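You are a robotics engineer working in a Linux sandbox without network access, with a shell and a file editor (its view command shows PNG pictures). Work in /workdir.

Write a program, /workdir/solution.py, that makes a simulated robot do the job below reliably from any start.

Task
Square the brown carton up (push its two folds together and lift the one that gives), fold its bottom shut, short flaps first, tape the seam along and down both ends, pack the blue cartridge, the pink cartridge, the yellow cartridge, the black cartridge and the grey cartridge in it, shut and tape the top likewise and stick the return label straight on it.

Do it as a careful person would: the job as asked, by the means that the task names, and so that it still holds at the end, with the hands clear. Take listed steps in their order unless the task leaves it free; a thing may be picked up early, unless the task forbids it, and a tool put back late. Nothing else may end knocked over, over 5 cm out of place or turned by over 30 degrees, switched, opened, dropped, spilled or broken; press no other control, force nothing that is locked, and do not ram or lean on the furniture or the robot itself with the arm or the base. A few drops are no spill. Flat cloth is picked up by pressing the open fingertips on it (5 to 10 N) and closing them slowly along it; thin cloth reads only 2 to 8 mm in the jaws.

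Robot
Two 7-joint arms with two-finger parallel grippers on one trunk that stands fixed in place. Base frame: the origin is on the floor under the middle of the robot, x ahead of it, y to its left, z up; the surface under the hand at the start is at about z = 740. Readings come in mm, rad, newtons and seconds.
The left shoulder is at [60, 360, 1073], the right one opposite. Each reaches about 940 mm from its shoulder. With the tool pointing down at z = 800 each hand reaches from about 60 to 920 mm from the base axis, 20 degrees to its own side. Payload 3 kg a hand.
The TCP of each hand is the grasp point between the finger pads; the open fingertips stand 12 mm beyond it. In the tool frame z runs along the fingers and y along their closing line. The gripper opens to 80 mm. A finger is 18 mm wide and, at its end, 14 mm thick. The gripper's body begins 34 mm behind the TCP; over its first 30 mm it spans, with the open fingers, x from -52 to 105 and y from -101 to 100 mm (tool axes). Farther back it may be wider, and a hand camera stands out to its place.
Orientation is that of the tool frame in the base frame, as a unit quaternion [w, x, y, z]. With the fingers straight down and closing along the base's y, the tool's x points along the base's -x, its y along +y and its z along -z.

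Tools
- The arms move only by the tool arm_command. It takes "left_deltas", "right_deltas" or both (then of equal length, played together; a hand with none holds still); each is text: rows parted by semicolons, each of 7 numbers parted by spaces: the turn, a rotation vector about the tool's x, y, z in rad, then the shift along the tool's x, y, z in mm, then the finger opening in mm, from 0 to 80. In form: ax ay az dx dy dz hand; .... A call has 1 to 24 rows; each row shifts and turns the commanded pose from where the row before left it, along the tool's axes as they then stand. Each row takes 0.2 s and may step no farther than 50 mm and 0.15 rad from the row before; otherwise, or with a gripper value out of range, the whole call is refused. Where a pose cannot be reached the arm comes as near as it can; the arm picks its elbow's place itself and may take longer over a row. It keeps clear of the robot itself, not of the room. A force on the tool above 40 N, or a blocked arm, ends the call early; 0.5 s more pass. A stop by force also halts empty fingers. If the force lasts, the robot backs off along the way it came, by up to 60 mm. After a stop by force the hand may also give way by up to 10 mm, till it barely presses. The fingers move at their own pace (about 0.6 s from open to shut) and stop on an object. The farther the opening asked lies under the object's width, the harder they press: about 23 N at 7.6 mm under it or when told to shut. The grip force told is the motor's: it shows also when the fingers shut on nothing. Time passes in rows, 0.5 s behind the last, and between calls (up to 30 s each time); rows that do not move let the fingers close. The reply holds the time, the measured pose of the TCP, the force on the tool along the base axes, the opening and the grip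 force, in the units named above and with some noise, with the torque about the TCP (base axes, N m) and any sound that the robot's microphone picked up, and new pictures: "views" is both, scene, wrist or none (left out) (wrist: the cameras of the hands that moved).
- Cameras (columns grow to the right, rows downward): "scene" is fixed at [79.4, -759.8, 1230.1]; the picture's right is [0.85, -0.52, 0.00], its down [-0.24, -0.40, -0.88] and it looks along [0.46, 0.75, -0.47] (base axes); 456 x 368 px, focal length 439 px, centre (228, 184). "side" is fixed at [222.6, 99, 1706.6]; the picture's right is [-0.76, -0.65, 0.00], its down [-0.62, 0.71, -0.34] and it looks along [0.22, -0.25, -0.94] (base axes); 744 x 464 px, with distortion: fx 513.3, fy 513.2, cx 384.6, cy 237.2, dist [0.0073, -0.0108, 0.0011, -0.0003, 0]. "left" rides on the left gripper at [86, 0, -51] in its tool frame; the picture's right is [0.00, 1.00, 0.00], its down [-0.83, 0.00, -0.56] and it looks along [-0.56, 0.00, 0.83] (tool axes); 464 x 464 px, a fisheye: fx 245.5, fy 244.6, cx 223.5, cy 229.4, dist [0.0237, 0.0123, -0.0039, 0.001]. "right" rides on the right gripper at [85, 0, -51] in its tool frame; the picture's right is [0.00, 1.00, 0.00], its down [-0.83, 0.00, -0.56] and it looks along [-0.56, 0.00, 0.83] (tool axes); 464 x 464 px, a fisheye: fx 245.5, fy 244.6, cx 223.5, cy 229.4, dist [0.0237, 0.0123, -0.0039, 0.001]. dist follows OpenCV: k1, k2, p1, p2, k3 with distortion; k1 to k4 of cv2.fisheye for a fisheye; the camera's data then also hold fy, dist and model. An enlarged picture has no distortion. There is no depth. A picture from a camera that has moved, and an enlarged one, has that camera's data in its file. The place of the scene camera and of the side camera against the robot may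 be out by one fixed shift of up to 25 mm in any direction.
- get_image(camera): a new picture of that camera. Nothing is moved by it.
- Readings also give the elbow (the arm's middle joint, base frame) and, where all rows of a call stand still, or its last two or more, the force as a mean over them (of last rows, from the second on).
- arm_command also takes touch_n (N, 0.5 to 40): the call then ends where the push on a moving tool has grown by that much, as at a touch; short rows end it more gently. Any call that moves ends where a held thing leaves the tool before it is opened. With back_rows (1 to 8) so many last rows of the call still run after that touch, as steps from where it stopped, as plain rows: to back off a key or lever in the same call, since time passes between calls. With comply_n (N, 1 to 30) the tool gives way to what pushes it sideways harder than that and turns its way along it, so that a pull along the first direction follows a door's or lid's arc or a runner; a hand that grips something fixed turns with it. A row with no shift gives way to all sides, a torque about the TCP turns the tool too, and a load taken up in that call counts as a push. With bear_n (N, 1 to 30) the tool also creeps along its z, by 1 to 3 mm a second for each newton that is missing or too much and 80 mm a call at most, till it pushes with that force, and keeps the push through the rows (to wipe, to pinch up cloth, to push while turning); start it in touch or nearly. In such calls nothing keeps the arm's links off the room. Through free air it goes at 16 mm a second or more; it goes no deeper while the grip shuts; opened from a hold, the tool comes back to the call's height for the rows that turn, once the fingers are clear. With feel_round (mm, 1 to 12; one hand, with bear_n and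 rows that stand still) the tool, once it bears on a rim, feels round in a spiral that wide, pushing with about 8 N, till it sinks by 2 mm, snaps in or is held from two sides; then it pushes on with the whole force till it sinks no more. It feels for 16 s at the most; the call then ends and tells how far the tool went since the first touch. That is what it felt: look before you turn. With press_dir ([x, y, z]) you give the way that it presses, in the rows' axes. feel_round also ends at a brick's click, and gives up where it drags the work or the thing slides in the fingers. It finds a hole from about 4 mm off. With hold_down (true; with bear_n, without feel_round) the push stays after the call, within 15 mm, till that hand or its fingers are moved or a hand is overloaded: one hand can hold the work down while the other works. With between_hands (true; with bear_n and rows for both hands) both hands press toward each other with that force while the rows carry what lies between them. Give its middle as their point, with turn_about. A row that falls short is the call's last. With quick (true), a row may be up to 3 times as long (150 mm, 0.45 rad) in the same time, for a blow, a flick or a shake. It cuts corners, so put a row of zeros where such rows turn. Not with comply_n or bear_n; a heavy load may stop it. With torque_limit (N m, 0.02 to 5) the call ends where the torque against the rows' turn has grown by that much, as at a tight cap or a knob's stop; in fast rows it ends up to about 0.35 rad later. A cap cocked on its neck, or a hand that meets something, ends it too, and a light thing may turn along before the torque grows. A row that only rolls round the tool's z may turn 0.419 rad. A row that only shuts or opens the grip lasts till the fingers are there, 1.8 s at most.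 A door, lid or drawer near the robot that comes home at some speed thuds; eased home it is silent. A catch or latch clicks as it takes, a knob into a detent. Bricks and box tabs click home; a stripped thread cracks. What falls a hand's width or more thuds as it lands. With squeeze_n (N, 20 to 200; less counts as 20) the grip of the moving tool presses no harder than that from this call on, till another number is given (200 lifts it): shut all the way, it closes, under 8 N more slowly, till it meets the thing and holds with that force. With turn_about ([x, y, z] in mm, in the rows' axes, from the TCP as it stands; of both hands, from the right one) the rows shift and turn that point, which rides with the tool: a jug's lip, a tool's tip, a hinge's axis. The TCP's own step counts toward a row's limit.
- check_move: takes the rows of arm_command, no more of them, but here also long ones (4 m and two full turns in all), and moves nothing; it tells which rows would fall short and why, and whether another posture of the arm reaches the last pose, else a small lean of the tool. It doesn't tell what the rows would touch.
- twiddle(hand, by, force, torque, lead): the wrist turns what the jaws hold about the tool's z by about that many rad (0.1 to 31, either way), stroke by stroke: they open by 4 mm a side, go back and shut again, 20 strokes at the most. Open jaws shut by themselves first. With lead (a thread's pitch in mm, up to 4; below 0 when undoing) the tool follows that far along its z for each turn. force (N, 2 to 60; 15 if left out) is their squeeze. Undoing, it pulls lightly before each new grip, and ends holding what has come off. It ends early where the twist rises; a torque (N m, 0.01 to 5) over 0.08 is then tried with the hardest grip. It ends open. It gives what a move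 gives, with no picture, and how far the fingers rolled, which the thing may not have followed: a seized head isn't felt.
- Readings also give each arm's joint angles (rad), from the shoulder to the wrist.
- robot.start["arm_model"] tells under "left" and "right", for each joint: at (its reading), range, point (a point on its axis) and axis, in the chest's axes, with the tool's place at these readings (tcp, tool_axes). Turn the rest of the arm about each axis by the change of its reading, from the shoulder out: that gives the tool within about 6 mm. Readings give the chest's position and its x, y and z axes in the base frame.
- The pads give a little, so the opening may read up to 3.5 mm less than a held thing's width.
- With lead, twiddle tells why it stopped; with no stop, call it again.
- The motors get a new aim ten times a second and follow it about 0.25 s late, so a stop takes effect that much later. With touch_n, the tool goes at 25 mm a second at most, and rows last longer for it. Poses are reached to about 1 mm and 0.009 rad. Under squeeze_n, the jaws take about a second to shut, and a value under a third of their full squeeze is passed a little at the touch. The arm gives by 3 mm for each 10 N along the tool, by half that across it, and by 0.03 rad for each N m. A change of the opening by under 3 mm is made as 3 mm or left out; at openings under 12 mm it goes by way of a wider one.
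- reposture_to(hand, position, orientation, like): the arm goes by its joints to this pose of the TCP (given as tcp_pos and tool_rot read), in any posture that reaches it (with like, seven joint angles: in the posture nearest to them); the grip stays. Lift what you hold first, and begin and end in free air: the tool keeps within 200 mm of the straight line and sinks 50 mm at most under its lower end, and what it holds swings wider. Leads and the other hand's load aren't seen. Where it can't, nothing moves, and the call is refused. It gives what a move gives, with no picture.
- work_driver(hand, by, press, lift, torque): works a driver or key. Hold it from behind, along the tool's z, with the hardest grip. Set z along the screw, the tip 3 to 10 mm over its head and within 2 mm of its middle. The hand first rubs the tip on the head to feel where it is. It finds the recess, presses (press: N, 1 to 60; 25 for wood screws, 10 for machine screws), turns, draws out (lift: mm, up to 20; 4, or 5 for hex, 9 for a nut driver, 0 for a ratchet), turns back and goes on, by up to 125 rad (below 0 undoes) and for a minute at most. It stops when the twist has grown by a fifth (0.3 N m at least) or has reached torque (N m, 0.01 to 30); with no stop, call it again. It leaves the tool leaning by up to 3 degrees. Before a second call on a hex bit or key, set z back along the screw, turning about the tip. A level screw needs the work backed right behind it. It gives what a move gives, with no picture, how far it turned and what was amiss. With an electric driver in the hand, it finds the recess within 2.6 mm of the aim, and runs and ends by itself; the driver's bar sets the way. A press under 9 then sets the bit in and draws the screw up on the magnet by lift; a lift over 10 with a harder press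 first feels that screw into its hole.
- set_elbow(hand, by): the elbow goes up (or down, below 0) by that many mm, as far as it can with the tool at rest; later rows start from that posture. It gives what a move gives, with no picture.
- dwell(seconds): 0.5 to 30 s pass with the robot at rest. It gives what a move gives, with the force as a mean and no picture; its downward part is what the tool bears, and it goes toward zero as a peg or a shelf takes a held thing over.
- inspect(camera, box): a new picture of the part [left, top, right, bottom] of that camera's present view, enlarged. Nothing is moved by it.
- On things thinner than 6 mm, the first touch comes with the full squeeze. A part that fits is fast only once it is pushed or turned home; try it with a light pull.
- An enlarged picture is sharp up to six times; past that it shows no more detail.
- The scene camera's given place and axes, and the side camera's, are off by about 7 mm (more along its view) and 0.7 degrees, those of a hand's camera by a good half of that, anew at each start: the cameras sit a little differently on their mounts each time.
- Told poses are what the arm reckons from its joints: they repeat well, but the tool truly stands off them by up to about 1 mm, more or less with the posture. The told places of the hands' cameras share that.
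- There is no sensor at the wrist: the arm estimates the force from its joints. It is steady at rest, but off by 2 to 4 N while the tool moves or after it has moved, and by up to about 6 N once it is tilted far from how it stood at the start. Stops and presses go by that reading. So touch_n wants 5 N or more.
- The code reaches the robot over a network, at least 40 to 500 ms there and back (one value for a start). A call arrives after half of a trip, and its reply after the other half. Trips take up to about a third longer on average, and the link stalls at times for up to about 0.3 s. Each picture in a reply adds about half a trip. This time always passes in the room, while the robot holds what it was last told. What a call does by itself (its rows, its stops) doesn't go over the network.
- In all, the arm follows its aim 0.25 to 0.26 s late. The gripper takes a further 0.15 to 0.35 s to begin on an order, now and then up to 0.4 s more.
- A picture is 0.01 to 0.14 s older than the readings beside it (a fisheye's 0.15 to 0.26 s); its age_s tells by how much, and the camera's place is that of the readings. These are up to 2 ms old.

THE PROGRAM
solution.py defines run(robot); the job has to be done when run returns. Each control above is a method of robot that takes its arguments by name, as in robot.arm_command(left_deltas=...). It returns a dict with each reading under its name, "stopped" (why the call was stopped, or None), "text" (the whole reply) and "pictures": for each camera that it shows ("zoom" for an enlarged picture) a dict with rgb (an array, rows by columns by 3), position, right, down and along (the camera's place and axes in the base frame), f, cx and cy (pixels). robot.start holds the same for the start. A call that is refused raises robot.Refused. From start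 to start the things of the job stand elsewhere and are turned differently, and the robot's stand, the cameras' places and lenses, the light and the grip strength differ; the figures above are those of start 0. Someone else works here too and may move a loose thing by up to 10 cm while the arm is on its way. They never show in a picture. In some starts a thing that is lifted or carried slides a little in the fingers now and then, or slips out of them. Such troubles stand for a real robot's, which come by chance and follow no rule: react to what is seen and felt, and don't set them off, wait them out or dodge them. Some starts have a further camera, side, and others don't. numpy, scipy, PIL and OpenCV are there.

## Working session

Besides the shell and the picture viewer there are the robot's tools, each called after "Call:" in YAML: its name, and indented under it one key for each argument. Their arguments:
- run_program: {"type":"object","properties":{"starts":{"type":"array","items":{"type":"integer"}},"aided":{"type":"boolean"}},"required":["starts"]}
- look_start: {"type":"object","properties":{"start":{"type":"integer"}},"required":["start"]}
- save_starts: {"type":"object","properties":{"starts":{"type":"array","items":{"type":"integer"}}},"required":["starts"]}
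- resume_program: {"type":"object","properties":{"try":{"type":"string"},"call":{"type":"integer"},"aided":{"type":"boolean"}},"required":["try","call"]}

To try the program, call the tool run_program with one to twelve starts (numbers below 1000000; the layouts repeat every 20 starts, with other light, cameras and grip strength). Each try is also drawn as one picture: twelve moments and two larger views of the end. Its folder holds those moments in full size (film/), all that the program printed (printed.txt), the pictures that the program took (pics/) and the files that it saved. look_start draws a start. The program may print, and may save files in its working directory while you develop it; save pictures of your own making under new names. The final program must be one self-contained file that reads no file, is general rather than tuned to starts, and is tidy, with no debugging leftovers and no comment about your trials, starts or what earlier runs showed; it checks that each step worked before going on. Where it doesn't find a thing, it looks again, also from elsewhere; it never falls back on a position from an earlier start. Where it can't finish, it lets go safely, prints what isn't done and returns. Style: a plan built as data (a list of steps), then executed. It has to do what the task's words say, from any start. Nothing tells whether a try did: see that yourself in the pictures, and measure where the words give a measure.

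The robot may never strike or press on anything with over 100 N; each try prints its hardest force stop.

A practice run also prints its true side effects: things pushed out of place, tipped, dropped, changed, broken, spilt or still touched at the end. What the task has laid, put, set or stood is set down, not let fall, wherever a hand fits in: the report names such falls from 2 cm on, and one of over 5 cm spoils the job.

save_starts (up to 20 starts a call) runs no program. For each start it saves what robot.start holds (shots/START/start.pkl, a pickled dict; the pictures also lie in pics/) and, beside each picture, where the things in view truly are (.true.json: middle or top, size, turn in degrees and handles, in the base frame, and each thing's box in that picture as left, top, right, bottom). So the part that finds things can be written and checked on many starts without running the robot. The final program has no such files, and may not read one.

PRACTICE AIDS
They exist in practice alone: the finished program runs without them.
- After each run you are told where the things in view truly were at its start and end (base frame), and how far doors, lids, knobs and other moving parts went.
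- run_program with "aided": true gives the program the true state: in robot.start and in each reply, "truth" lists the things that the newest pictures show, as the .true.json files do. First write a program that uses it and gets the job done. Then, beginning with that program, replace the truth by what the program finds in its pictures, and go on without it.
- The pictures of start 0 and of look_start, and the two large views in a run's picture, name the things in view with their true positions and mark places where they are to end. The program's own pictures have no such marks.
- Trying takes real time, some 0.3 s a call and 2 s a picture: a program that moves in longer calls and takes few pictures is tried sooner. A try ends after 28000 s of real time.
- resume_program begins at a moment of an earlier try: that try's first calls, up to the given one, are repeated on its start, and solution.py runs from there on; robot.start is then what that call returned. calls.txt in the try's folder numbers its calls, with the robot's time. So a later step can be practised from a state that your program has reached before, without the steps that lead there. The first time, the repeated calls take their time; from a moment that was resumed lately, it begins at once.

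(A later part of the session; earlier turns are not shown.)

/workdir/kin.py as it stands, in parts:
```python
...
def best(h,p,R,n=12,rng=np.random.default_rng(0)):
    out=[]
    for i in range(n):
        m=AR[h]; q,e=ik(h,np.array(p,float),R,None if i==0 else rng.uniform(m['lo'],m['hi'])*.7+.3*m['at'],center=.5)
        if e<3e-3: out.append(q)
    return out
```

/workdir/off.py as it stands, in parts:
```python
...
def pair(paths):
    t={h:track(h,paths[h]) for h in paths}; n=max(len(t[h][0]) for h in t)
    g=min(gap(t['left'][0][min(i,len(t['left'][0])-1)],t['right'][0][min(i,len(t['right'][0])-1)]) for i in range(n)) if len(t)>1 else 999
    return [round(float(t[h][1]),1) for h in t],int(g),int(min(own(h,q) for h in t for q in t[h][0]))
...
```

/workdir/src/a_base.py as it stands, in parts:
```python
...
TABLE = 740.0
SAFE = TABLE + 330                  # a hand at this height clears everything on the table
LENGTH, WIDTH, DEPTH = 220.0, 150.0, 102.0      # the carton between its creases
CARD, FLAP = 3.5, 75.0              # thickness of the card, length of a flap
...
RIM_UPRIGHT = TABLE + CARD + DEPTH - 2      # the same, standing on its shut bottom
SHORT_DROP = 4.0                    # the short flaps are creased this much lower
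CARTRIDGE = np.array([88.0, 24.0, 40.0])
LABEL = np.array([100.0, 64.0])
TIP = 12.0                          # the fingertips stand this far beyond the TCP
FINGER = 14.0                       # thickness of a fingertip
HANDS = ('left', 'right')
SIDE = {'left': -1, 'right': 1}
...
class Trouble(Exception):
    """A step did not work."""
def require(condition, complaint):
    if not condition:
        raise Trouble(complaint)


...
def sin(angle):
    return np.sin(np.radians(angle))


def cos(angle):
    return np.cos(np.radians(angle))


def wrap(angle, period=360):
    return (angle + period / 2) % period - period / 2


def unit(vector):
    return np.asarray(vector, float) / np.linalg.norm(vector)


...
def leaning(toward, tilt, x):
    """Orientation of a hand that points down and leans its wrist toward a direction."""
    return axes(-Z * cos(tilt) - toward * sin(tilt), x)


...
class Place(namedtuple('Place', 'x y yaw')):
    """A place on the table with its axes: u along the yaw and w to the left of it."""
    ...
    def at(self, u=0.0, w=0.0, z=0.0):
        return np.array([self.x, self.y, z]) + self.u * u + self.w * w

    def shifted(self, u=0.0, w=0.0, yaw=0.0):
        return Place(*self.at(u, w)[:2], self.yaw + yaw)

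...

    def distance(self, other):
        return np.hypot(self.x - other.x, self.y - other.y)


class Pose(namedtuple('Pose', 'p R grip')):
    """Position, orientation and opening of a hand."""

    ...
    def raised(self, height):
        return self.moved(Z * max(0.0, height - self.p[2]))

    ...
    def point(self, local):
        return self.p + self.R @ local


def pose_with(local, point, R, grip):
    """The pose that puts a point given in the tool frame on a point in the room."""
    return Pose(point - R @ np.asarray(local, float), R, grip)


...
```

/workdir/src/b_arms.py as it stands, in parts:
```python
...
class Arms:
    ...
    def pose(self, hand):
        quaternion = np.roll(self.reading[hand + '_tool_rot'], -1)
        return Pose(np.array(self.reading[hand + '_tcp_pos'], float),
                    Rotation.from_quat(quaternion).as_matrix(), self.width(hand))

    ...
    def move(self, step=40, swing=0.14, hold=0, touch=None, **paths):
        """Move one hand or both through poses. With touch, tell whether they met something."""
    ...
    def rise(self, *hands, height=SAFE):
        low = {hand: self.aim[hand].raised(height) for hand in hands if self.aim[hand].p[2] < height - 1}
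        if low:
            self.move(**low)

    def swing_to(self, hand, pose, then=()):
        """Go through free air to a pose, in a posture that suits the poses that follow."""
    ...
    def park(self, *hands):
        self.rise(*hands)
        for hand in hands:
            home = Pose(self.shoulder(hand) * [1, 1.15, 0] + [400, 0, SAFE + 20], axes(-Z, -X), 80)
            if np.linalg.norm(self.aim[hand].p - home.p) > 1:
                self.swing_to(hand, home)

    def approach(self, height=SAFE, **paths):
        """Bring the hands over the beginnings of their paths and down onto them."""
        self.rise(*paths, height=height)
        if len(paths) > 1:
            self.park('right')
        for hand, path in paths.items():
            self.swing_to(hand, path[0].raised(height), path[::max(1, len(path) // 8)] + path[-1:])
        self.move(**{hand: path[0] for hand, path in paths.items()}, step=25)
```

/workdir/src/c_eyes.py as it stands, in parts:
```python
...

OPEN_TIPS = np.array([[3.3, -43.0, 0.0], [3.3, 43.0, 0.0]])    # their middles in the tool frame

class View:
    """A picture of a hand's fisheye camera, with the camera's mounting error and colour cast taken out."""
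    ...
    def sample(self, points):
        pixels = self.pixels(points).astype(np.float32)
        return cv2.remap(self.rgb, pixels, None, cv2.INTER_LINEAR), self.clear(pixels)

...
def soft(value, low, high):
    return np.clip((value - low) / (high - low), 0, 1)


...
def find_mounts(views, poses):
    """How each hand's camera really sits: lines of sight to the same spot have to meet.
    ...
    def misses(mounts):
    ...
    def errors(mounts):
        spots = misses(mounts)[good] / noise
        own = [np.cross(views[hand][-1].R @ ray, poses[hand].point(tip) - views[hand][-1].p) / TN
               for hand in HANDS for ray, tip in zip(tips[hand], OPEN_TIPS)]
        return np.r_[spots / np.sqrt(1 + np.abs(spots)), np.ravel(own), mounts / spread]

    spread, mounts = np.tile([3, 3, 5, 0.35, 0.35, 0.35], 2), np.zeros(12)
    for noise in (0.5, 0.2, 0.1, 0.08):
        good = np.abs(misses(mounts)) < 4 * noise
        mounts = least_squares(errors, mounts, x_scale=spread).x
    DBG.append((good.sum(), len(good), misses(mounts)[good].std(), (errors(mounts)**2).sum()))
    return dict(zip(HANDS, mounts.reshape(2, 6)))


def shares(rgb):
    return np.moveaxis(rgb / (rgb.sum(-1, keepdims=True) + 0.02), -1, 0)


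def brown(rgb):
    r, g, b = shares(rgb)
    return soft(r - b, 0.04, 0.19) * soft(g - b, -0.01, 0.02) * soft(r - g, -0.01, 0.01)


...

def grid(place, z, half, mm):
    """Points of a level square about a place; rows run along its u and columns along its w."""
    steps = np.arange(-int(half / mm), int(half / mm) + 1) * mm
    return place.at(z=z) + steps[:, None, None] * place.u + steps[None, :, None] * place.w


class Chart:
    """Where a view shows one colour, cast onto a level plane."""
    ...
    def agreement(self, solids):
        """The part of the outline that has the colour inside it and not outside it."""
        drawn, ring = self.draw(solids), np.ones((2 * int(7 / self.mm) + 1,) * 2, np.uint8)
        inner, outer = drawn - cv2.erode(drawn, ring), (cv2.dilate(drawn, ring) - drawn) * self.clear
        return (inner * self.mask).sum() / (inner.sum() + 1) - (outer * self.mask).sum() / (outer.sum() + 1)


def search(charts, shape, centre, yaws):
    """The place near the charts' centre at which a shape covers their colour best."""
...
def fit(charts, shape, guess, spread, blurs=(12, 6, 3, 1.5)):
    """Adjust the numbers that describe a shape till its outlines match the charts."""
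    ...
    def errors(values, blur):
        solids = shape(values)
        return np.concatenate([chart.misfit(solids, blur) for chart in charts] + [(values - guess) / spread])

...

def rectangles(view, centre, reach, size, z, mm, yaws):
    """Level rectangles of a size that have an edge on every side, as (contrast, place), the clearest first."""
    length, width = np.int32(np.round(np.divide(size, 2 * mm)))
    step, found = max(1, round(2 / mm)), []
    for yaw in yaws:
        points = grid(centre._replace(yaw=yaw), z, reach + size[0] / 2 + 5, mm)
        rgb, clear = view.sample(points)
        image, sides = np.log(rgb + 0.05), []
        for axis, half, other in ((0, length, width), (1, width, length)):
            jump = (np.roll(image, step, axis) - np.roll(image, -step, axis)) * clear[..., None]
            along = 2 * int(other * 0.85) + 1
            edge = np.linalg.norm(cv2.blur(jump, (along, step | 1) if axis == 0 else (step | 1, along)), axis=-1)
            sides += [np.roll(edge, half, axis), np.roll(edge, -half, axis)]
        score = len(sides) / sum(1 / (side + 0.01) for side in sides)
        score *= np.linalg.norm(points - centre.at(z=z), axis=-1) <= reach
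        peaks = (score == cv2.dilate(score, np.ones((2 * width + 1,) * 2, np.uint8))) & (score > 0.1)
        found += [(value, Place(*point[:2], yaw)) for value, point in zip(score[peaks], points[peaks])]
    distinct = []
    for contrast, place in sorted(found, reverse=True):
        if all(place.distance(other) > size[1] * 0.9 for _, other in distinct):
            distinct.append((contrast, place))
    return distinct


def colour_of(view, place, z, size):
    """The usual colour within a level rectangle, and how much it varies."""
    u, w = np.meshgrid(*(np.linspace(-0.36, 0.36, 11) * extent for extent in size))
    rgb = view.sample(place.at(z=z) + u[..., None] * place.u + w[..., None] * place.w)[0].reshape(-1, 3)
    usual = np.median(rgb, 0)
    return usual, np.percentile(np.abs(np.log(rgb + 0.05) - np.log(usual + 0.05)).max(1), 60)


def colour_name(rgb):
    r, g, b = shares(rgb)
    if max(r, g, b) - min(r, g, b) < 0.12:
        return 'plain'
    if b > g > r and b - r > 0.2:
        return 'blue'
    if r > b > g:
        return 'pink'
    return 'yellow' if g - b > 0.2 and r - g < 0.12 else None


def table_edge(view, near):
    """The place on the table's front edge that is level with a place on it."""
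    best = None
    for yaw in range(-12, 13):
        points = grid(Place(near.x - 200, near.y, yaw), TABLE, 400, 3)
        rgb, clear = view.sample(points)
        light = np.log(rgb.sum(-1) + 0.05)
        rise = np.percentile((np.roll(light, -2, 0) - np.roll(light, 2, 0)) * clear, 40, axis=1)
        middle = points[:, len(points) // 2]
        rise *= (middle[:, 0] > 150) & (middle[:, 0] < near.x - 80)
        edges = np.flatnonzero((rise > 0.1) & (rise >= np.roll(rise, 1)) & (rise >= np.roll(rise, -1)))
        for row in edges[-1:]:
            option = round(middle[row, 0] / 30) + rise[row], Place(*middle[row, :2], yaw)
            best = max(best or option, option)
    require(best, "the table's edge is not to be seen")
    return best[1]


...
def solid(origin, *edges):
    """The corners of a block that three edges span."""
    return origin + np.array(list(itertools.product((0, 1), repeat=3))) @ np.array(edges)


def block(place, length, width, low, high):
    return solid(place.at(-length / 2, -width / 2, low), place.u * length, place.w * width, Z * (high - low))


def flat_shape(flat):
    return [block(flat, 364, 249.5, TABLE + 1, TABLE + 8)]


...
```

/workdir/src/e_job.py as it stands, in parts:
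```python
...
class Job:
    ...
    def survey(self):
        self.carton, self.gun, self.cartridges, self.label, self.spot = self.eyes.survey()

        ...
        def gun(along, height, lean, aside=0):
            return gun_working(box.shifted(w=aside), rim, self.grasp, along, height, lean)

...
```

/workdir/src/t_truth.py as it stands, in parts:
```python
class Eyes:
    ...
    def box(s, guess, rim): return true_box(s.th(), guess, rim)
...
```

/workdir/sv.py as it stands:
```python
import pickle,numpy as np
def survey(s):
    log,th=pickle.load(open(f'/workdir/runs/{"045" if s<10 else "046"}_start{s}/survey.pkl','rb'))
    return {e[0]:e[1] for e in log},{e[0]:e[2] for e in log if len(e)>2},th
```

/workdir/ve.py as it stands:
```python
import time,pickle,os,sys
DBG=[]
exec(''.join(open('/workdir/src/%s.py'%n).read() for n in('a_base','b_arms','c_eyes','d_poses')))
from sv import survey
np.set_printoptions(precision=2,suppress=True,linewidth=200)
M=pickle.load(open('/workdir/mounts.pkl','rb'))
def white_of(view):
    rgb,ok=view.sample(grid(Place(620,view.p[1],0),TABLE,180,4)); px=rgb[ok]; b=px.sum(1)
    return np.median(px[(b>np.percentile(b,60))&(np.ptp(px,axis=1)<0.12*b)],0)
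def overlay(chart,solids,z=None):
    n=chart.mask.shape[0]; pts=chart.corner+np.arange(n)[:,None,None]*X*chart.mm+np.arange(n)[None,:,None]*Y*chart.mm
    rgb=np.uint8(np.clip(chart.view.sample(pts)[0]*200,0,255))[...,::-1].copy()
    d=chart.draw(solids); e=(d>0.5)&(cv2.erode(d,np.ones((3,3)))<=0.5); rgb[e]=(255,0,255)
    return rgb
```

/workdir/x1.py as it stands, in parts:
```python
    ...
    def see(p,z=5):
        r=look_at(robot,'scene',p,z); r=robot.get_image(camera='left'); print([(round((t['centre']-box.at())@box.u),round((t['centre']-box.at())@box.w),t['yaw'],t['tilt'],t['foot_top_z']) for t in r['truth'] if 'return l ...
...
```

```bash
cd /workdir
python3 - <<'EOF'
s=open('src/c_eyes.py').read()
s=s.replace("/ TN\n","/ 0.18\n").replace("[[3.3, -43.0, 0.0], [3.3, 43.0, 0.0]]","[[3.8, -42.9, 0.0], [3.8, 42.9, 0.0]]")
s=s.replace("    DBG.append((good.sum(), len(good), misses(mounts)[good].std(), (errors(mounts)**2).sum()))\n","")
a=s.index("def brown(rgb):"); b=s.index("def grid(")
s=s[:a]+'''def hue(rgb):
    """Runs from 0 for red to 1 for yellow."""
    r, g, b = shares(rgb)
    return (g - b) / np.maximum(r - b, 0.01)


def brown(rgb):
    r, _, b = shares(rgb)
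    return soft(r - b, 0.04, 0.19) * soft(np.abs(hue(rgb) - 0.56), 0.25, 0.15)


def gold(rgb):
    r, _, b = shares(rgb)
    return soft(r - b, 0.08, 0.3) * soft(np.abs(hue(rgb) - 0.75), 0.3, 0.15)


def green(rgb):
    r, g, b = shares(rgb)
    return soft(g - r, 0.02, 0.11) * soft(g - b, -0.01, 0.01)


def navy(rgb):
    r, _, b = shares(rgb)
    return soft(b - r, 0.02, 0.06) * soft(rgb.mean(-1), 0.55, 0.35)


def white_of(view):
    """The colour of the bare table below a camera."""
    rgb, clear = view.sample(grid(Place(view.p[0] + 40, view.p[1], 0), TABLE, 180, 4))
    rgb, light = rgb[clear], rgb[clear].sum(1)
    return np.median(rgb[(light > np.percentile(light, 60)) & (np.ptp(rgb, axis=1) < 0.12 * light)], 0)


'''+s[b:]
a=s.index("def rectangles("); b=s.index("def colour_of(")
s=s[:a]+'''def rectangles(view, centre, reach, size, z, mm, yaws, chip=False):
    """Level rectangles of a size that have an edge on every side, as (contrast, place), the clearest first."""
    length, width = np.int32(np.round(np.divide(size, 2 * mm)))
    step, found = max(1, round(2 / mm)), []
    for yaw in yaws:
        points = grid(centre._replace(yaw=yaw), z, reach + size[0] / 2 + 5, mm)
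        rgb, clear = view.sample(points)
        image, cues = np.log(rgb + 0.05), []
        for axis, half, other in ((0, length, width), (1, width, length)):
            jump = (np.roll(image, step, axis) - np.roll(image, -step, axis)) * clear[..., None]
            along = 2 * int(other * 0.85) + 1
            edge = np.linalg.norm(cv2.blur(jump, (along, step | 1) if axis == 0 else (step | 1, along)), axis=-1)
            cues += [np.roll(edge, half, axis), np.roll(edge, -half, axis)]
        score = len(cues) / sum(1 / (cue + 0.01) for cue in cues)
        if chip:
            golden, offset = cv2.GaussianBlur(gold(rgb), None, 3 / mm), round(CHIP / mm)
            score *= np.maximum(np.roll(golden, offset, 0), np.roll(golden, -offset, 0))
        score *= np.linalg.norm(points - centre.at(z=z), axis=-1) <= reach
        peaks = (score == cv2.dilate(score, np.ones((2 * width + 1,) * 2, np.uint8))) & (score > 0.04)
        found += [(value, Place(*point[:2], yaw)) for value, point in zip(score[peaks], points[peaks])]
    distinct = []
    for contrast, place in sorted(found, reverse=True):
        if all(place.distance(other) > size[1] * 0.9 for _, other in distinct):
            distinct.append((contrast, place))
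    return distinct


'''+s[b:]
s=s.replace("""        return 'plain'
""","""        return 'grey' if rgb.mean() > 0.45 else 'black'
""")
a=s.index("def flat_shape(")
s=s[:a]+'''class Carton(namedtuple('Carton', 'place rim shear near right far left')):
    """The carton with the angle between its walls and the inward angles of its upper flaps.

    It stands with the creases of those flaps at the height rim, or, with no rim, lies with its front wall at place.
    """

    @property
    def middle(self):
        return self.place if self.rim else self.place.shifted(WIDTH / 2 * cos(self.shear))

    def with_flaps(self, short=None, long=None):
        ends = {} if short is None else {'left': short, 'right': short}
        sides = {} if long is None else {'near': long, 'far': long}
        return self._replace(**ends, **sides)

    def numbers(self):
        return [*self.place, *self[2:7 if self.rim else 3]]

    def with_numbers(self, numbers):
        return Carton(Place(*numbers[:3]), self.rim, *numbers[3:], *self[len(numbers) - 1:])

    def shape(self):
        u = self.place.u
        across, up = (self.place.w, Z) if self.rim else (Z, self.place.w)
        slant = WIDTH * (u * cos(self.shear) + across * sin(self.shear))
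        corner = self.place.at(z=self.rim - DEPTH / 2) - slant / 2 if self.rim else self.place.at(z=TABLE + CARD)
        corner, solids = corner - u * LENGTH / 2, []
        lower = 90 if self.rim == RIM_UPRIGHT else 0
        for edge, upper, drop in zip((u * LENGTH, slant, -u * LENGTH, -slant), self[3:], (0, SHORT_DROP) * 2):
            along = unit(edge)
            inward = across * (along @ u) - u * (along @ across)
            solids.append(solid(corner - up * DEPTH / 2, edge, -inward * CARD, up * DEPTH))
            for end, angle in ((up, upper), (-up, lower)):
                solids.append(solid(corner + end * (DEPTH / 2 - drop) + along * 4, edge - along * 8,
                                    FLAP * (end * cos(angle) + inward * sin(angle)),
                                    CARD * (end * sin(angle) - inward * cos(angle))))
            corner = corner + edge
        return solids


def gun_shape(gun):
    hub = [gun.at(122 + 36.3 * cos(angle), 26.5 + 36.3 * sin(angle), TABLE + 54) for angle in range(0, 360, 15)]
    return [block(gun.shifted(-1.3, -0.4), 128, 21, TABLE + 18, TABLE + 43), np.array(hub)]


def feeder_shape(feeder):
    """The feeder's walls and the two strips of its top beside the label."""
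    return [block(feeder, 120, 118, TABLE, LABEL_HEIGHT - 3)]
'''
open('src/c_eyes.py','w').write(s)
s=open('src/a_base.py').read()
s=s.replace("LABEL = np.array([100.0, 64.0])\n","CHIP = 30.0                         # its gold chip lies this far from the middle of its top\nLABEL = np.array([100.0, 64.0])\nLABEL_HEIGHT = TABLE + 75           # of the label in its feeder\n")
s=s.replace("CARTRIDGE = np.array([88.0, 24.0, 40.0])\n","CARTRIDGE = np.array([88.0, 24.0, 40.0])\nCARTRIDGE_TOP = TABLE + 44          # as it stands in the tray\n")
open('src/a_base.py','w').write(s)
s=open('ve.py').read()
a=s.index("def white_of"); b=s.index("def overlay"); open('ve.py','w').write(s[:a]+s[b:])
EOF
cat > o3.py <<'EOF'
from ve import *
M={}
for s in range(20):
    P,poses,th=survey(s)
    M[s]=find_mounts({h:[View(P[v][h]) for v in('v0','v1','v2','v3')] for h in HANDS},{h:Pose(*poses['v3'][h],80) for h in HANDS})
pickle.dump(M,open('mounts.pkl','wb'))
EOF
python3 o3.py
cat > o6.py <<'EOF'
from ve import *
for s in range(20):
    P,poses,th=survey(s); t=time.time()
    c=th['brown carton']; F=Place(*c['centre'][:2],c['yaw'])
    W={h:white_of(View(P['v2'][h])) for h in HANDS}; out=[]
    V={h:[View(P[v][h],80,M[s][h],W[h]) for v in('v0','v1','v2','v3')] for h in HANDS}
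    v=V['left'][2]
    R=rectangles(v,Place(550,50,0),300,CARTRIDGE[:2],784,2,range(-180,0,6),True)
    names=('blue','pink','yellow','black','grey'); T={n:Place(*th[n+' cartridge']['centre'][:2],th[n+' cartridge']['yaw']) for n in names}
    txt=[]
    for sc,p in R[:12]:
        col,var=colour_of(v,p,784,CARTRIDGE[:2]); n=min(T,key=lambda n:T[n].distance(p)); d=T[n].distance(p)
        if var<0.3 and colour_name(col) or d<10: txt.append('%s%s:%.2f/%.2f'%('%d'%d if d<10 and n==colour_name(col) else 'X',str(colour_name(col))[:3],sc,var))
    c0=Place(550,200,0); ch=[Chart(v,navy,c0,790,300,4) for v in V['left']]
    f=search(ch,feeder_shape,c0,range(-45,45,6)); l=th['label feeder']; Lt=Place(*l['centre'][:2],l['yaw']+90)
    c0=Place(550,-250,-90); ch2=[Chart(v,brown,c0,748,420,4) for v in V['right'][::2]]
    C=Carton(c0,None,1,0,0,0,0); p=search(ch2,lambda p:C._replace(place=p.shifted(-75)).shape(),c0,range(-180,0,6))
    C=C._replace(place=p.shifted(-75)); ch2=[Chart(v,brown,p,748,260,2) for v in V['right'][::2]]
    C=C.with_numbers(fit(ch2,lambda x:C.with_numbers(x).shape(),C.numbers(),[50,50,20,20])); d=C.place.at()-F.at()
    print(s,' '.join(txt),'| F',int(f.distance(Lt)),f.yaw-Lt.yaw,'| C',np.round([d@F.u,d@F.w,C.place.yaw-F.yaw,C.shear],1),round(ch2[1].agreement(C.shape()),2),round(time.time()-t,1))
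EOF
python3 o6.py
```

```text
0 2yel:0.86/0.06 1gre:0.55/0.03 3bla:0.39/0.06 3pin:0.39/0.05 Xgre:0.31/0.04 2blu:0.28/0.06 | F 8 -2.0 | C [-1.   0.4  0.3  0.6] 0.8 1.6
1 4yel:0.81/0.07 4bla:0.51/0.10 4gre:0.39/0.02 Xyel:0.36/0.11 | F 3 9.0 | C [ 1.5  2.5 -0.  -0.1] 0.74 1.5
2 1yel:0.72/0.07 2bla:0.47/0.08 1gre:0.30/0.03 0pin:0.22/0.05 | F 1 1.0 | C [-0.1  1.  -0.1 -1. ] 0.66 1.5
3 2yel:0.90/0.09 2gre:0.86/0.02 2bla:0.55/0.06 2pin:0.32/0.04 2blu:0.31/0.05 | F 4 3.0 | C [ 0.4  1.3 -0.3  0.7] 0.76 1.5
4 2yel:0.94/0.06 2bla:0.81/0.08 1gre:0.60/0.05 Xgre:0.42/0.28 1pin:0.30/0.05 1blu:0.28/0.05 | F 1 -3.0 | C [ 1.3  0.5 -0.3  1.4] 0.81 1.5
5 2yel:0.76/0.06 1bla:0.43/0.05 2gre:0.33/0.01 | F 5 -10.0 | C [ 0.2  1.2 -0.1  0.7] 0.8 1.5
6 1yel:0.92/0.08 3bla:0.66/0.07 2gre:0.50/0.03 2pin:0.30/0.04 0blu:0.28/0.07 Xyel:0.26/0.22 Xgre:0.24/0.28 | F 2 -3.0 | C [ 0.1  0.6 -0.3 -0.3] 0.73 1.5
7 5yel:0.99/0.11 3bla:0.81/0.11 3gre:0.55/0.03 4pin:0.37/0.05 3blu:0.26/0.09 | F 4 0.0 | C [ 0.5  1.4  0.3 -0.2] 0.7 1.5
8 2yel:1.11/0.10 4bla:0.75/0.09 3gre:0.44/0.02 1pin:0.37/0.05 2blu:0.33/0.07 Xyel:0.28/0.21 | F 1 -5.0 | C [-1.5  0.5  0.3  0.5] 0.84 1.5
9 1yel:0.77/0.11 3bla:0.38/0.11 1gre:0.33/0.02 Xgre:0.28/0.28 1pin:0.20/0.08 | F 2 6.0 | C [-0.1 -0.7 -0.4  0.4] 0.81 1.6
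10 1yel:0.85/0.07 4bla:0.61/0.12 1gre:0.48/0.02 2pin:0.32/0.05 Xyel:0.30/0.21 Xgre:0.24/0.29 | F 2 -5.0 | C [1.3 1.7 0.  0.2] 0.74 1.5
11 1yel:1.14/0.08 2bla:0.79/0.10 1gre:0.59/0.02 2pin:0.40/0.04 0blu:0.31/0.06 | F 4 -4.0 | C [2.  1.1 0.6 0.6] 0.81 1.5
12 1yel:1.13/0.09 1bla:0.56/0.09 1gre:0.55/0.03 Xyel:0.46/0.17 1pin:0.38/0.04 Xyel:0.38/0.28 2blu:0.35/0.08 | F 4 4.0 | C [-0.2  1.2 -0.2  0.6] 0.76 1.5
13 4yel:1.06/0.08 2gre:0.44/0.06 1pin:0.32/0.08 | F 5 9.0 | C [ 1.4  0.1  0.3 -0.2] 0.71 1.5
14 3yel:0.97/0.11 2bla:0.73/0.08 3gre:0.58/0.04 1pin:0.33/0.05 2blu:0.29/0.06 | F 5 2.0 | C [0.9 1.4 0.3 0.1] 0.72 1.5
15 1yel:0.87/0.08 4bla:0.46/0.12 3gre:0.39/0.03 Xyel:0.37/0.14 | F 2 7.0 | C [ 0.5  0.2 -0.2  0.5] 0.78 1.4
16 1yel:0.79/0.10 2bla:0.57/0.07 2gre:0.43/0.05 Xbla:0.27/0.27 Xbla:0.21/0.19 Xbla:0.19/0.28 | F 2 0.0 | C [1.4 0.8 0.  0.1] 0.8 1.5
17 0yel:1.25/0.11 1bla:1.09/0.07 2gre:0.85/0.03 1pin:0.46/0.07 0blu:0.45/0.09 Xyel:0.34/0.27 Xgre:0.30/0.08 | F 5 -3.0 | C [-0.   0.3 -0.4  1.3] 0.83 1.6
18 8yel:1.06/0.09 4bla:0.53/0.06 6gre:0.49/0.02 Xyel:0.30/0.18 6blu:0.26/0.09 | F 5 5.0 | C [ 1.6  1.8  0.4 -0.2] 0.73 1.4
19 1yel:0.82/0.04 0gre:0.45/0.04 2blu:0.37/0.07 1pin:0.27/0.04 Xgre:0.20/0.05 | F 3 -4.0 | C [ 0.9 -0.   0.6 -0.8] 0.7 1.5
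```

```bash
cd /workdir && python3 - <<'EOF'
s=open('src/c_eyes.py').read()
s=s.replace("""            score *= np.maximum(np.roll(golden, offset, 0), np.roll(golden, -offset, 0))
""","""            score *= np.maximum(np.roll(golden, offset, 0), np.roll(golden, -offset, 0)) + 0.1
""")
s=s.replace("""    r, _, b = shares(rgb)
    return soft(r - b, 0.08, 0.3) * soft(np.abs(hue(rgb) - 0.75), 0.3, 0.15)
""","""    r, g, b = shares(rgb)
    return soft(np.minimum(r, g) - b, 0.02, 0.2)
""")
s=s.replace("(score > 0.04)","(score > 0.1)")
s=s.replace('''def table_edge(''','''def cartridges(view, centre, reach, mm, yaws):
    """The cartridges that stand about a place, by their colour."""
    found = {}
    for _, place in rectangles(view, centre, reach, CARTRIDGE[:2], CARTRIDGE_TOP, mm, yaws, chip=True):
        colour, variation = colour_of(view, place, CARTRIDGE_TOP, CARTRIDGE[:2])
        if variation < 0.16:
            found.setdefault(colour_name(colour), place)
    return found


def table_edge(''')
open('src/c_eyes.py','w').write(s)
EOF
cat > o6.py <<'EOF'
from ve import *
for s in range(20):
    P,poses,th=survey(s); t=time.time()
    W=white_of(View(P['v2']['left'])); names=('blue','pink','yellow','black','grey'); T={n:Place(*th[n+' cartridge']['centre'][:2],th[n+' cartridge']['yaw']) for n in names}
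    v=View(P['v2']['left'],80,M[s]['left'],W)
    R=cartridges(v,Place(550,50,0),300,2,range(-180,0,6)); out=[int(R[n].distance(T[n])) if n in R else -1 for n in names]
    o2=[]
    if 'g2' in P:
        v=View(P['g2']['left'],80,M[s]['left'],W)
        for n in names:
            R=cartridges(v,T[n].shifted(3,-4),40,1,T[n].yaw+1+np.arange(-20,21,2)); o2.append(np.round([(R[n].at()-T[n].at())@T[n].u,(R[n].at()-T[n].at())@T[n].w,R[n].yaw-T[n].yaw]).astype(int).tolist() if n in R else None)
    print(s,out,o2,round(time.time()-t,1))
EOF
python3 o6.py
```

```text
0 [2, 3, 2, 3, 1] [[-4, 1, 1], [-5, 0, 1], None, None, [-4, -2, 1]] 1.8
1 [3, 4, 4, 4, 4] [None, [-1, 0, 1], [-5, -1, 1], [-5, -4, 3], [-5, -2, -1]] 1.7
2 [1, 0, 1, 2, 1] [None, [1, -1, 1], [-3, -2, -3], [-3, -3, 3], [-1, 0, -1]] 1.7
3 [2, 2, 2, 2, 2] [] 0.9
4 [1, 1, 2, 2, 1] [None, [-3, 1, 1], [-4, 0, -1], [-3, 1, 1], [-2, 1, -1]] 1.7
5 [0, 0, 2, 1, 2] [None, [0, 0, 1], [-4, -1, -3], [-4, -3, 3], [-2, -1, -1]] 1.7
6 [0, 2, 1, 3, 2] [[-4, 0, 1], [-4, -1, 1], [-4, 1, 1], [-5, 0, 1], [-2, -1, -1]] 1.7
7 [3, 4, 5, 3, 3] [[0, 1, 1], [0, 0, 1], [-5, -2, 1], [-4, 1, 1], [-3, 1, -1]] 1.8
8 [0, 1, 2, 4, 3] [None, [-2, 0, 1], [-5, -2, -1], [1, -3, 3], [0, -3, 5]] 1.8
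9 [2, 1, 1, 3, 1] [[-2, 2, -1], [-2, 1, -1], [-4, -1, -3], [-4, 1, 1], [-2, 0, -1]] 1.8
10 [2, 2, 1, 4, 1] [[1, 1, 1], [-2, 1, 1], [-3, 2, 1], [-3, 1, 1], [-2, 1, -1]] 1.7
11 [0, 2, 1, 2, 1] [None, [2, -1, 1], [-4, -3, -3], [-4, -1, -1], [-3, -1, -1]] 1.6
12 [2, 1, 1, 1, 1] [None, [1, 0, 1], [-5, -1, -1], None, [-3, 0, 1]] 1.7
13 [1, 1, 4, 5, 2] [[-1, 2, 1], [-2, 0, 1], [-2, -1, 3], [-2, 0, 1], [2, 2, -3]] 1.6
14 [2, 1, 3, 2, 3] [None, [-2, 0, 1], [-4, -1, -3], [-4, 1, 1], [-3, -1, 1]] 1.7
15 [1, 1, 1, 4, 3] [None, [-1, -1, 1], None, [-5, -3, 3], [-4, -2, 7]] 1.7
16 [0, 2, 1, 2, 2] [] 0.9
17 [0, 1, 0, 1, 2] [[0, 1, 1], [0, 0, 1], [-5, -1, -1], [0, 0, -1], [0, 0, -3]] 1.7
18 [6, 6, 8, 6, 6] [None, [-2, 0, 1], None, [0, 1, -1], [1, 1, -3]] 1.7
19 [2, 1, 1, -1, 0] [None, [-2, -2, 1], [-3, 0, 1], [-4, -1, 1], [-3, -2, 1]] 1.7
```

```bash
cd /workdir && cat > o7.py <<'EOF'
from ve import *
ims=[]
for s in (1,2,12,15,18,19):
    P,poses,th=survey(s)
    W=white_of(View(P['v2']['left'])); names=('blue','pink','yellow','black','grey'); T={n:Place(*th[n+' cartridge']['centre'][:2],th[n+' cartridge']['yaw']) for n in names}
    v=View(P['g2']['left'],80,M[s]['left'],W); row=[]
    for n in names:
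        rgb,_=v.sample(grid(T[n],784,60,0.5)); im=np.uint8(np.clip(rgb*180,0,255))[:,60:181,::-1].copy()
        cv2.rectangle(im,(36,32),(84,208),(0,0,255),1); cv2.line(im,(20,180),(30,180),(0,255,0)); row.append(im)
        if n=='blue':
            r=rectangles(v,T[n],40,CARTRIDGE[:2],784,1,T[n].yaw+np.arange(-4,5,2),True); print(s,[(round(float(c),2),int(p.distance(T[n])),colour_of(v,p,784,CARTRIDGE[:2])) for c,p in r[:1]])
    ims.append(np.hstack(row))
cv2.imwrite('v/m.png',np.vstack([np.hstack(ims[:3]),np.hstack(ims[3:])]))
EOF
python3 o7.py
```

```text
1 [(1.16, 0, (array([0.08, 0.63, 0.88], dtype=float32), np.float32(0.17509365)))]
2 [(1.04, 3, (array([0.04, 0.55, 0.78], dtype=float32), np.float32(0.20042539)))]
12 [(1.48, 1, (array([0.04, 0.56, 0.81], dtype=float32), np.float32(0.17388248)))]
15 [(1.17, 1, (array([0.06, 0.65, 0.93], dtype=float32), np.float32(0.21750021)))]
18 [(0.41, 2, (array([0.1 , 0.69, 0.98], dtype=float32), np.float32(0.16102529)))]
19 [(1.25, 2, (array([0.04, 0.48, 0.7 ], dtype=float32), np.float32(0.24655938)))]
```

View /workdir/v/m.png

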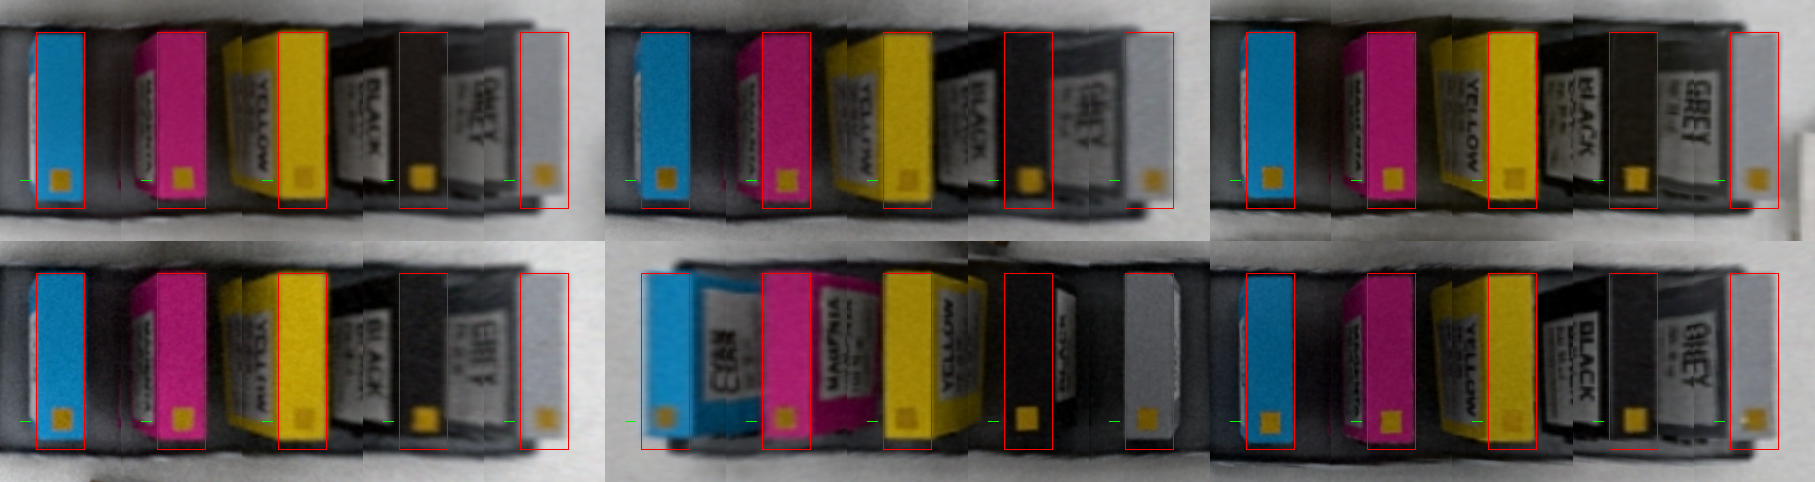

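```bash
cd /workdir && python3 - <<'EOF'
s=open('src/a_base.py').read()
s=s.replace("[88.0, 24.0, 40.0]","[84.0, 24.0, 40.0]").replace("CHIP = 30.0 ","CHIP = 31.0 ")
s=s.replace("HANDS = (","CAMERA = np.array([86.0, 0.0, -51.0])       # in the tool frame\nCAMERA_TILT = 34.0                  # its view leans this far from the fingers toward the tool's -x\nHANDS = (")
s=s.replace('''    def distance(self, other):
        return np.hypot(self.x - other.x, self.y - other.y)
''','''    def distance(self, other):
        return np.hypot(self.x - other.x, self.y - other.y)

    def near(self, other, distance, angle):
        return self.distance(other) < distance and abs(wrap(self.yaw - other.yaw)) < angle
''')
open('src/a_base.py','w').write(s)

s=open('src/b_arms.py').read()
a=s.index("    def approach(")
s=s[:a]+'''    def bring(self, height=SAFE, **paths):
        """Bring the hands through free air to the beginnings of their paths, but no lower than height."""
        self.rise(*paths, height=height)
        for attempt in range(2):
            try:
                for hand, path in paths.items():
                    self.swing_to(hand, path[0].raised(height), path[::max(1, len(path) // 8)] + path[-1:])
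                return
            except self.robot.Refused as refusal:
                require(attempt == 0, str(refusal))
                self.park(*reversed(list(paths)))

    def approach(self, height=SAFE, **paths):
        """Bring the hands over the beginnings of their paths and down onto them."""
        self.bring(height, **paths)
        self.move(**{hand: path[0] for hand, path in paths.items()}, step=25)


'''
open('src/b_arms.py','w').write(s)

s=open('src/c_eyes.py').read()
s=s.replace("np.abs(np.log(rgb + 0.05) - np.log(usual + 0.05))","np.abs(np.log((rgb + 0.2) / (usual + 0.2)))").replace("variation < 0.16","variation < 0.12")
s=s.replace('''    """The feeder's walls and the two strips of its top beside the label."""\n''','')
s+='''

# ------------------------------------------------------------------ looking

def looking(place, back, height, dip=10):
    """An open hand whose camera looks along a place's yaw from behind and above it, and dip degrees over it."""
    tilt = np.degrees(np.arctan2(back, height)) + dip - CAMERA_TILT
    return pose_with(CAMERA, place.at(-back, 0, TABLE + height), leaning(-place.u, tilt, -place.u), 80)


def surroundings(place, step):
    """Where to look for a thing that is no longer at its place."""
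    return [place] + [Place(place.x + x * step, place.y + y * step, place.yaw)
                      for x, y in ((0, -1), (0, 1), (1, 0), (-1, 0))]


class Eyes:
    """Finds the things with the hands' cameras."""

    def __init__(self, robot, arms):
        self.robot, self.arms = robot, arms
        self.mounts = {hand: np.zeros(6) for hand in HANDS}
        self.whites = {hand: np.ones(3) for hand in HANDS}
        self.views = {}

    def view(self, hand):
        picture = self.robot.get_image(camera=hand)['pictures'][hand]
        return View(picture, self.arms.width(hand), self.mounts[hand], self.whites[hand])

    def look(self, **poses):
        self.arms.bring(TABLE + 250, **{hand: [pose] for hand, pose in poses.items()})
        self.arms.move(**poses, hold=1)
        return {hand: self.view(hand) for hand in poses}

    def survey(self):
        """Look over the table from four sides, and learn from that how the cameras sit and see."""
        self.mounts = {hand: np.zeros(6) for hand in HANDS}
        self.whites = {hand: np.ones(3) for hand in HANDS}
        rounds = [self.look(left=looking(Place(600, 100, yaw), back, height, 0),
                            right=looking(Place(600, -300, yaw), back, height, 0))
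                  for yaw, back, height in ((50, 280, 450), (0, 280, 500), (-50, 280, 450), (0, 20, 480))]
        views = {hand: [pair[hand] for pair in rounds] for hand in HANDS}
        self.mounts = find_mounts(views, {hand: self.arms.pose(hand) for hand in HANDS})
        self.whites = {hand: white_of(views[hand][-1]) for hand in HANDS}
        return {hand: [View(view.picture, 80, self.mounts[hand], self.whites[hand]) for view in views[hand]]
                for hand in HANDS}

    def carton(self, guesses):
        """The carton, seen from its left and its right, in the one of the guessed states that fits best."""
        spots = surroundings(guesses[0].middle, 120)
        for _ in range(6):
            spot = spots.pop(0)
            self.views = self.look(**{hand: looking(spot._replace(yaw=75 - 90 * (1 - side)), 230, 510)
                                      for hand, side in SIDE.items()})
            agreement, carton = match_carton(self.views.values(), guesses, spot)
            if agreement > 0.45 and carton.middle.distance(spot) < 45:
                return carton
            if agreement > 0.3 and carton.middle.distance(spot) >= 45:
                spots.insert(0, carton.middle)
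            if not spots:
                break
        raise Trouble('the carton is not to be seen as it should be')

    def find(self, name, hand, guess, pose_for, match):
        """Hover over a thing till it is seen where it was expected; look round for it if it is gone."""
        spots = surroundings(guess, 100)
        for _ in range(8):
            require(spots, 'the %s is not to be seen' % name)
            spot = spots.pop(0)
            self.arms.approach(**{hand: pose_for(spot)})
            self.arms.move(**{hand: self.arms.aim[hand]}, hold=1)
            self.views = {hand: self.view(hand)}
            place = match(self.views[hand], spot)
            if place and place.near(spot, 15, 10):
                return place
            if place:
                spots.insert(0, place)
        raise Trouble('the %s does not stay in its place' % name)
'''
s=s.replace('''

# ------------------------------------------------------------------ looking
''','''

# ------------------------------------------------------------------ finding the things

def match_carton(views, guesses, spot):
    """How well the best of the guessed states of the carton can be made to fit the views, and that fit."""
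    results = []
    for guess in guesses:
        level = guess.rim - 30 if guess.rim else TABLE + 8 + WIDTH / 2 * sin(guess.shear)
        coarse, fine = ([Chart(view, brown, spot, level, 340, mm) for view in views] for mm in (5, 2))
        offset = 0 if guess.rim else -WIDTH / 2 * cos(guess.shear)
        middle = search(coarse, lambda place: guess._replace(place=place.shifted(offset)).shape(),
                        spot, guess.place.yaw + np.arange(-48, 49, 8))
        carton = guess._replace(place=middle.shifted(offset))
        spread = [50, 50, 20] + [6] * (len(carton.numbers()) - 3)
        for charts, blurs in ((coarse, (15, 7)), (fine, (3, 1.5))):
            carton = carton.with_numbers(fit(charts, lambda numbers: guess.with_numbers(numbers).shape(),
                                             carton.numbers(), spread, blurs))
        results.append((np.mean([chart.agreement(carton.shape()) for chart in fine]), carton))
    return max(results, key=lambda result: result[0])


def rough_place(views, colour, shape, centre, z, reach, yaws):
    return search([Chart(view, colour, centre, z, reach, 4) for view in views], shape, centre, yaws)


def match_gun(view, spot):
    gun = rough_place([view], green, gun_shape, spot, TABLE + 44, 320, range(-180, 180, 8))
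    chart = Chart(view, green, gun.shifted(50), TABLE + 44, 170, 1)
    gun = Place(*fit([chart], lambda numbers: gun_shape(Place(*numbers)), gun, [50, 50, 20]))
    return gun if chart.agreement(gun_shape(gun)) > 0.6 else None


def match_cartridge(colour, view, spot):
    place = cartridges(view, spot, 150, 1.5, range(-180, 0, 6)).get(colour)
    return place and cartridges(view, place, 8, 0.75, place.yaw + np.arange(-6, 6.1, 1.5)).get(colour)


def match_label(view, spot, z=LABEL_HEIGHT):
    for reach, mm, swings in ((120, 2, np.arange(-45, 46, 3)), (6, 0.5, np.arange(-3, 3.1, 0.5))):
        found = [place for _, place in rectangles(view, spot, reach, LABEL, z, mm, spot.yaw + swings)
                 if colour_name(colour_of(view, place, z, LABEL)[0]) == 'grey']
        if not found:
            return None
        spot = found[0]
    return spot


def contents(views, box):
    """The area in the middle of the open carton that is not bare card, in square cm."""
    points = grid(box, TABLE + 30, 60, 2)
    return np.mean([(brown(view.sample(points)[0]) < 0.5).sum() for view in views]) * 0.04


def tape_gaps(views, box, rim):
    """The stretches of the seam and of the end walls where the card shows no darker strip."""
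    stretches = {'the seam at %d mm' % u: (box.at(u, 0, rim + CARD / 2), box.u, views.values())
                 for u in range(-99, 100, 22)}
    for hand, side in SIDE.items():
        for depth in (14, 32):
            spot = box.at(side * (LENGTH / 2 + CARD), 0, rim + CARD - depth)
            stretches['the %s end %d mm down' % (hand, depth)] = spot, Z, [views[hand]]
    gaps = {}
    for name, (spot, along, seeing) in stretches.items():
        points = spot + np.linspace(-3, 3, 5)[:, None, None] * along + np.arange(-60, 61, 2)[None, :, None] * box.w
        r, _, b = shares(np.mean([view.sample(points)[0].mean(0) for view in seeing], 0))
        across = np.abs(np.arange(-60, 61, 2))
        gaps[name] = np.median((r - b)[(across > 5) & (across < 19)]) - np.median((r - b)[across > 32])
    return gaps


# ------------------------------------------------------------------ looking
''')
open('src/c_eyes.py','w').write(s)
EOF
python3 o6.py | cut -c1-130 | head -8
```

```text
0 [4, 5, 5, 5, 5] [[-3, 1, 1], [-3, 0, 1], [-3, -1, -1], None, [-4, -1, -1]] 1.5
1 [5, 4, 4, 2, 6] [[-1, 0, 1], [-2, 0, 1], [-2, -1, 1], [-4, -4, 1], [-4, -1, -3]] 1.5
2 [3, 2, 2, 6, 2] [[-2, 0, 1], [-1, -1, 1], [-1, -1, -1], [-2, -3, 3], [-1, 1, -3]] 1.5
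3 [2, 2, 2, 2, 2] [] 0.8
4 [1, 0, 2, 0, 1] [[-2, 1, 1], [-1, 1, 1], [-2, 0, -1], [-2, 1, 1], [-2, 1, -1]] 1.5
5 [2, 0, 2, 1, 2] [[-1, 1, -1], [-1, 0, 1], [-2, -1, -1], [-2, -3, 3], [-1, 0, -3]] 1.5
6 [1, 3, 1, 5, 1] [[-3, 1, -1], [-3, -1, 1], [-2, 1, 1], [-4, 0, 1], [-2, -1, -1]] 1.5
7 [6, 6, 6, 7, 5] [[-2, 1, 1], [-2, 0, 1], [-3, -2, 1], [-3, 1, -1], [-3, 1, -3]] 1.5
```

```bash
cd /workdir && ls runs/070_start0 runs/070_start0/pics; cat runs/070_start0/printed.txt | tail -30; for f in runs/070_start0/*.py; do sed -n '/^def extra/,$p' $f; done
```

```text
runs/070_start0:
calls.txt
film
film.png
pics
printed.txt
solution.py
state_25.bin
state_26.bin

runs/070_start0/pics:
424_side.json
424_side.png
425_scene.json
425_scene.png
426_side.json
426_side.png
435_scene.json
435_scene.png
436_side.json
436_side.png
437_scene.json
437_scene.png
438_side.json
438_side.png
443_scene.json
443_scene.png
444_zoom.json
444_zoom.png
445_left.json
445_left.png
447_zoom.json
447_zoom.png
448_left.json
448_left.png
452_zoom.json
452_zoom.png
453_left.json
453_left.png
#25 turn the carton back @359
   366 l [ 412 -148  826] F[-7  7  0] g59.8 r [ 539 -275  828] F[ 7 -5 -3] g59.8 
   367 l [ 383 -192  826] F[-9  4 -1] g60.1 r [ 556 -239  829] F[10 -4 -1] g59.8 
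   T [544.0, -234.0, 792.0] -105.0 90 bbf=90 btf=90 ftf=90 ltf=90 lw=88 rtf=90
   377 l [454 274 831] F[-2  2 10] g7.9 
[([497.0, 254.0, 821.0], -115.0, 0, [815.0, 827.0]), ([526.0, 241.0, 777.0], -115.0, 0, [740.0, 815.0])] 7.9
[([502.0, 251.0, 878.0], -115.0, 65, [833.0, 923.0]), ([526.0, 241.0, 777.0], -115.0, 0, [740.0, 815.0])] 0.3
[([425.0, -210.0, 912.0], 165.0, 53, [873.0, 950.0])] 0.3
def extra(job, robot):
    arms=job.arms; box=job.eyes.box(job.carton,job.rim)[0]
    L=Place(496,255,-25)
    def see(p,z=5):
        r=look_at(robot,'scene',p,z); r=robot.get_image(camera='left'); print([(t['centre'],t['yaw'],t['tilt'],t['foot_top_z']) for t in r['truth'] if 'label' in t['name']],arms.width('left'))
    arms.approach(left=[label_pinch(L,19,22,40),label_pinch(L,0,0,40)])
    arms.move(left=label_pinch(L,0,0,40),step=8,hold=1)
    arms.move(left=[label_pinch(L,0,3,25),label_pinch(L,0,6,12),label_pinch(L,0,9,0)],hold=5); see(L.at(z=830))
    arms.move(left=[label_pinch(L,-10,42,0),label_pinch(L,-30,107,0)],step=5,hold=2); see(L.at(z=880))
    arms.rise('left')
    spot=box.shifted(w=-44)
    def lay(back,lift,pitch,grip=0): return pose_with((0,0,TIP),spot.at(-back,0,job.rim+CARD+lift),leaning(-spot.u,90-pitch,-spot.w),grip)
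    arms.swing_to('left',lay(20,200,45),[lay(40,10,45)])
    arms.move(left=lay(20,95,45),step=15,hold=3); see(spot.at(z=900),3)
```

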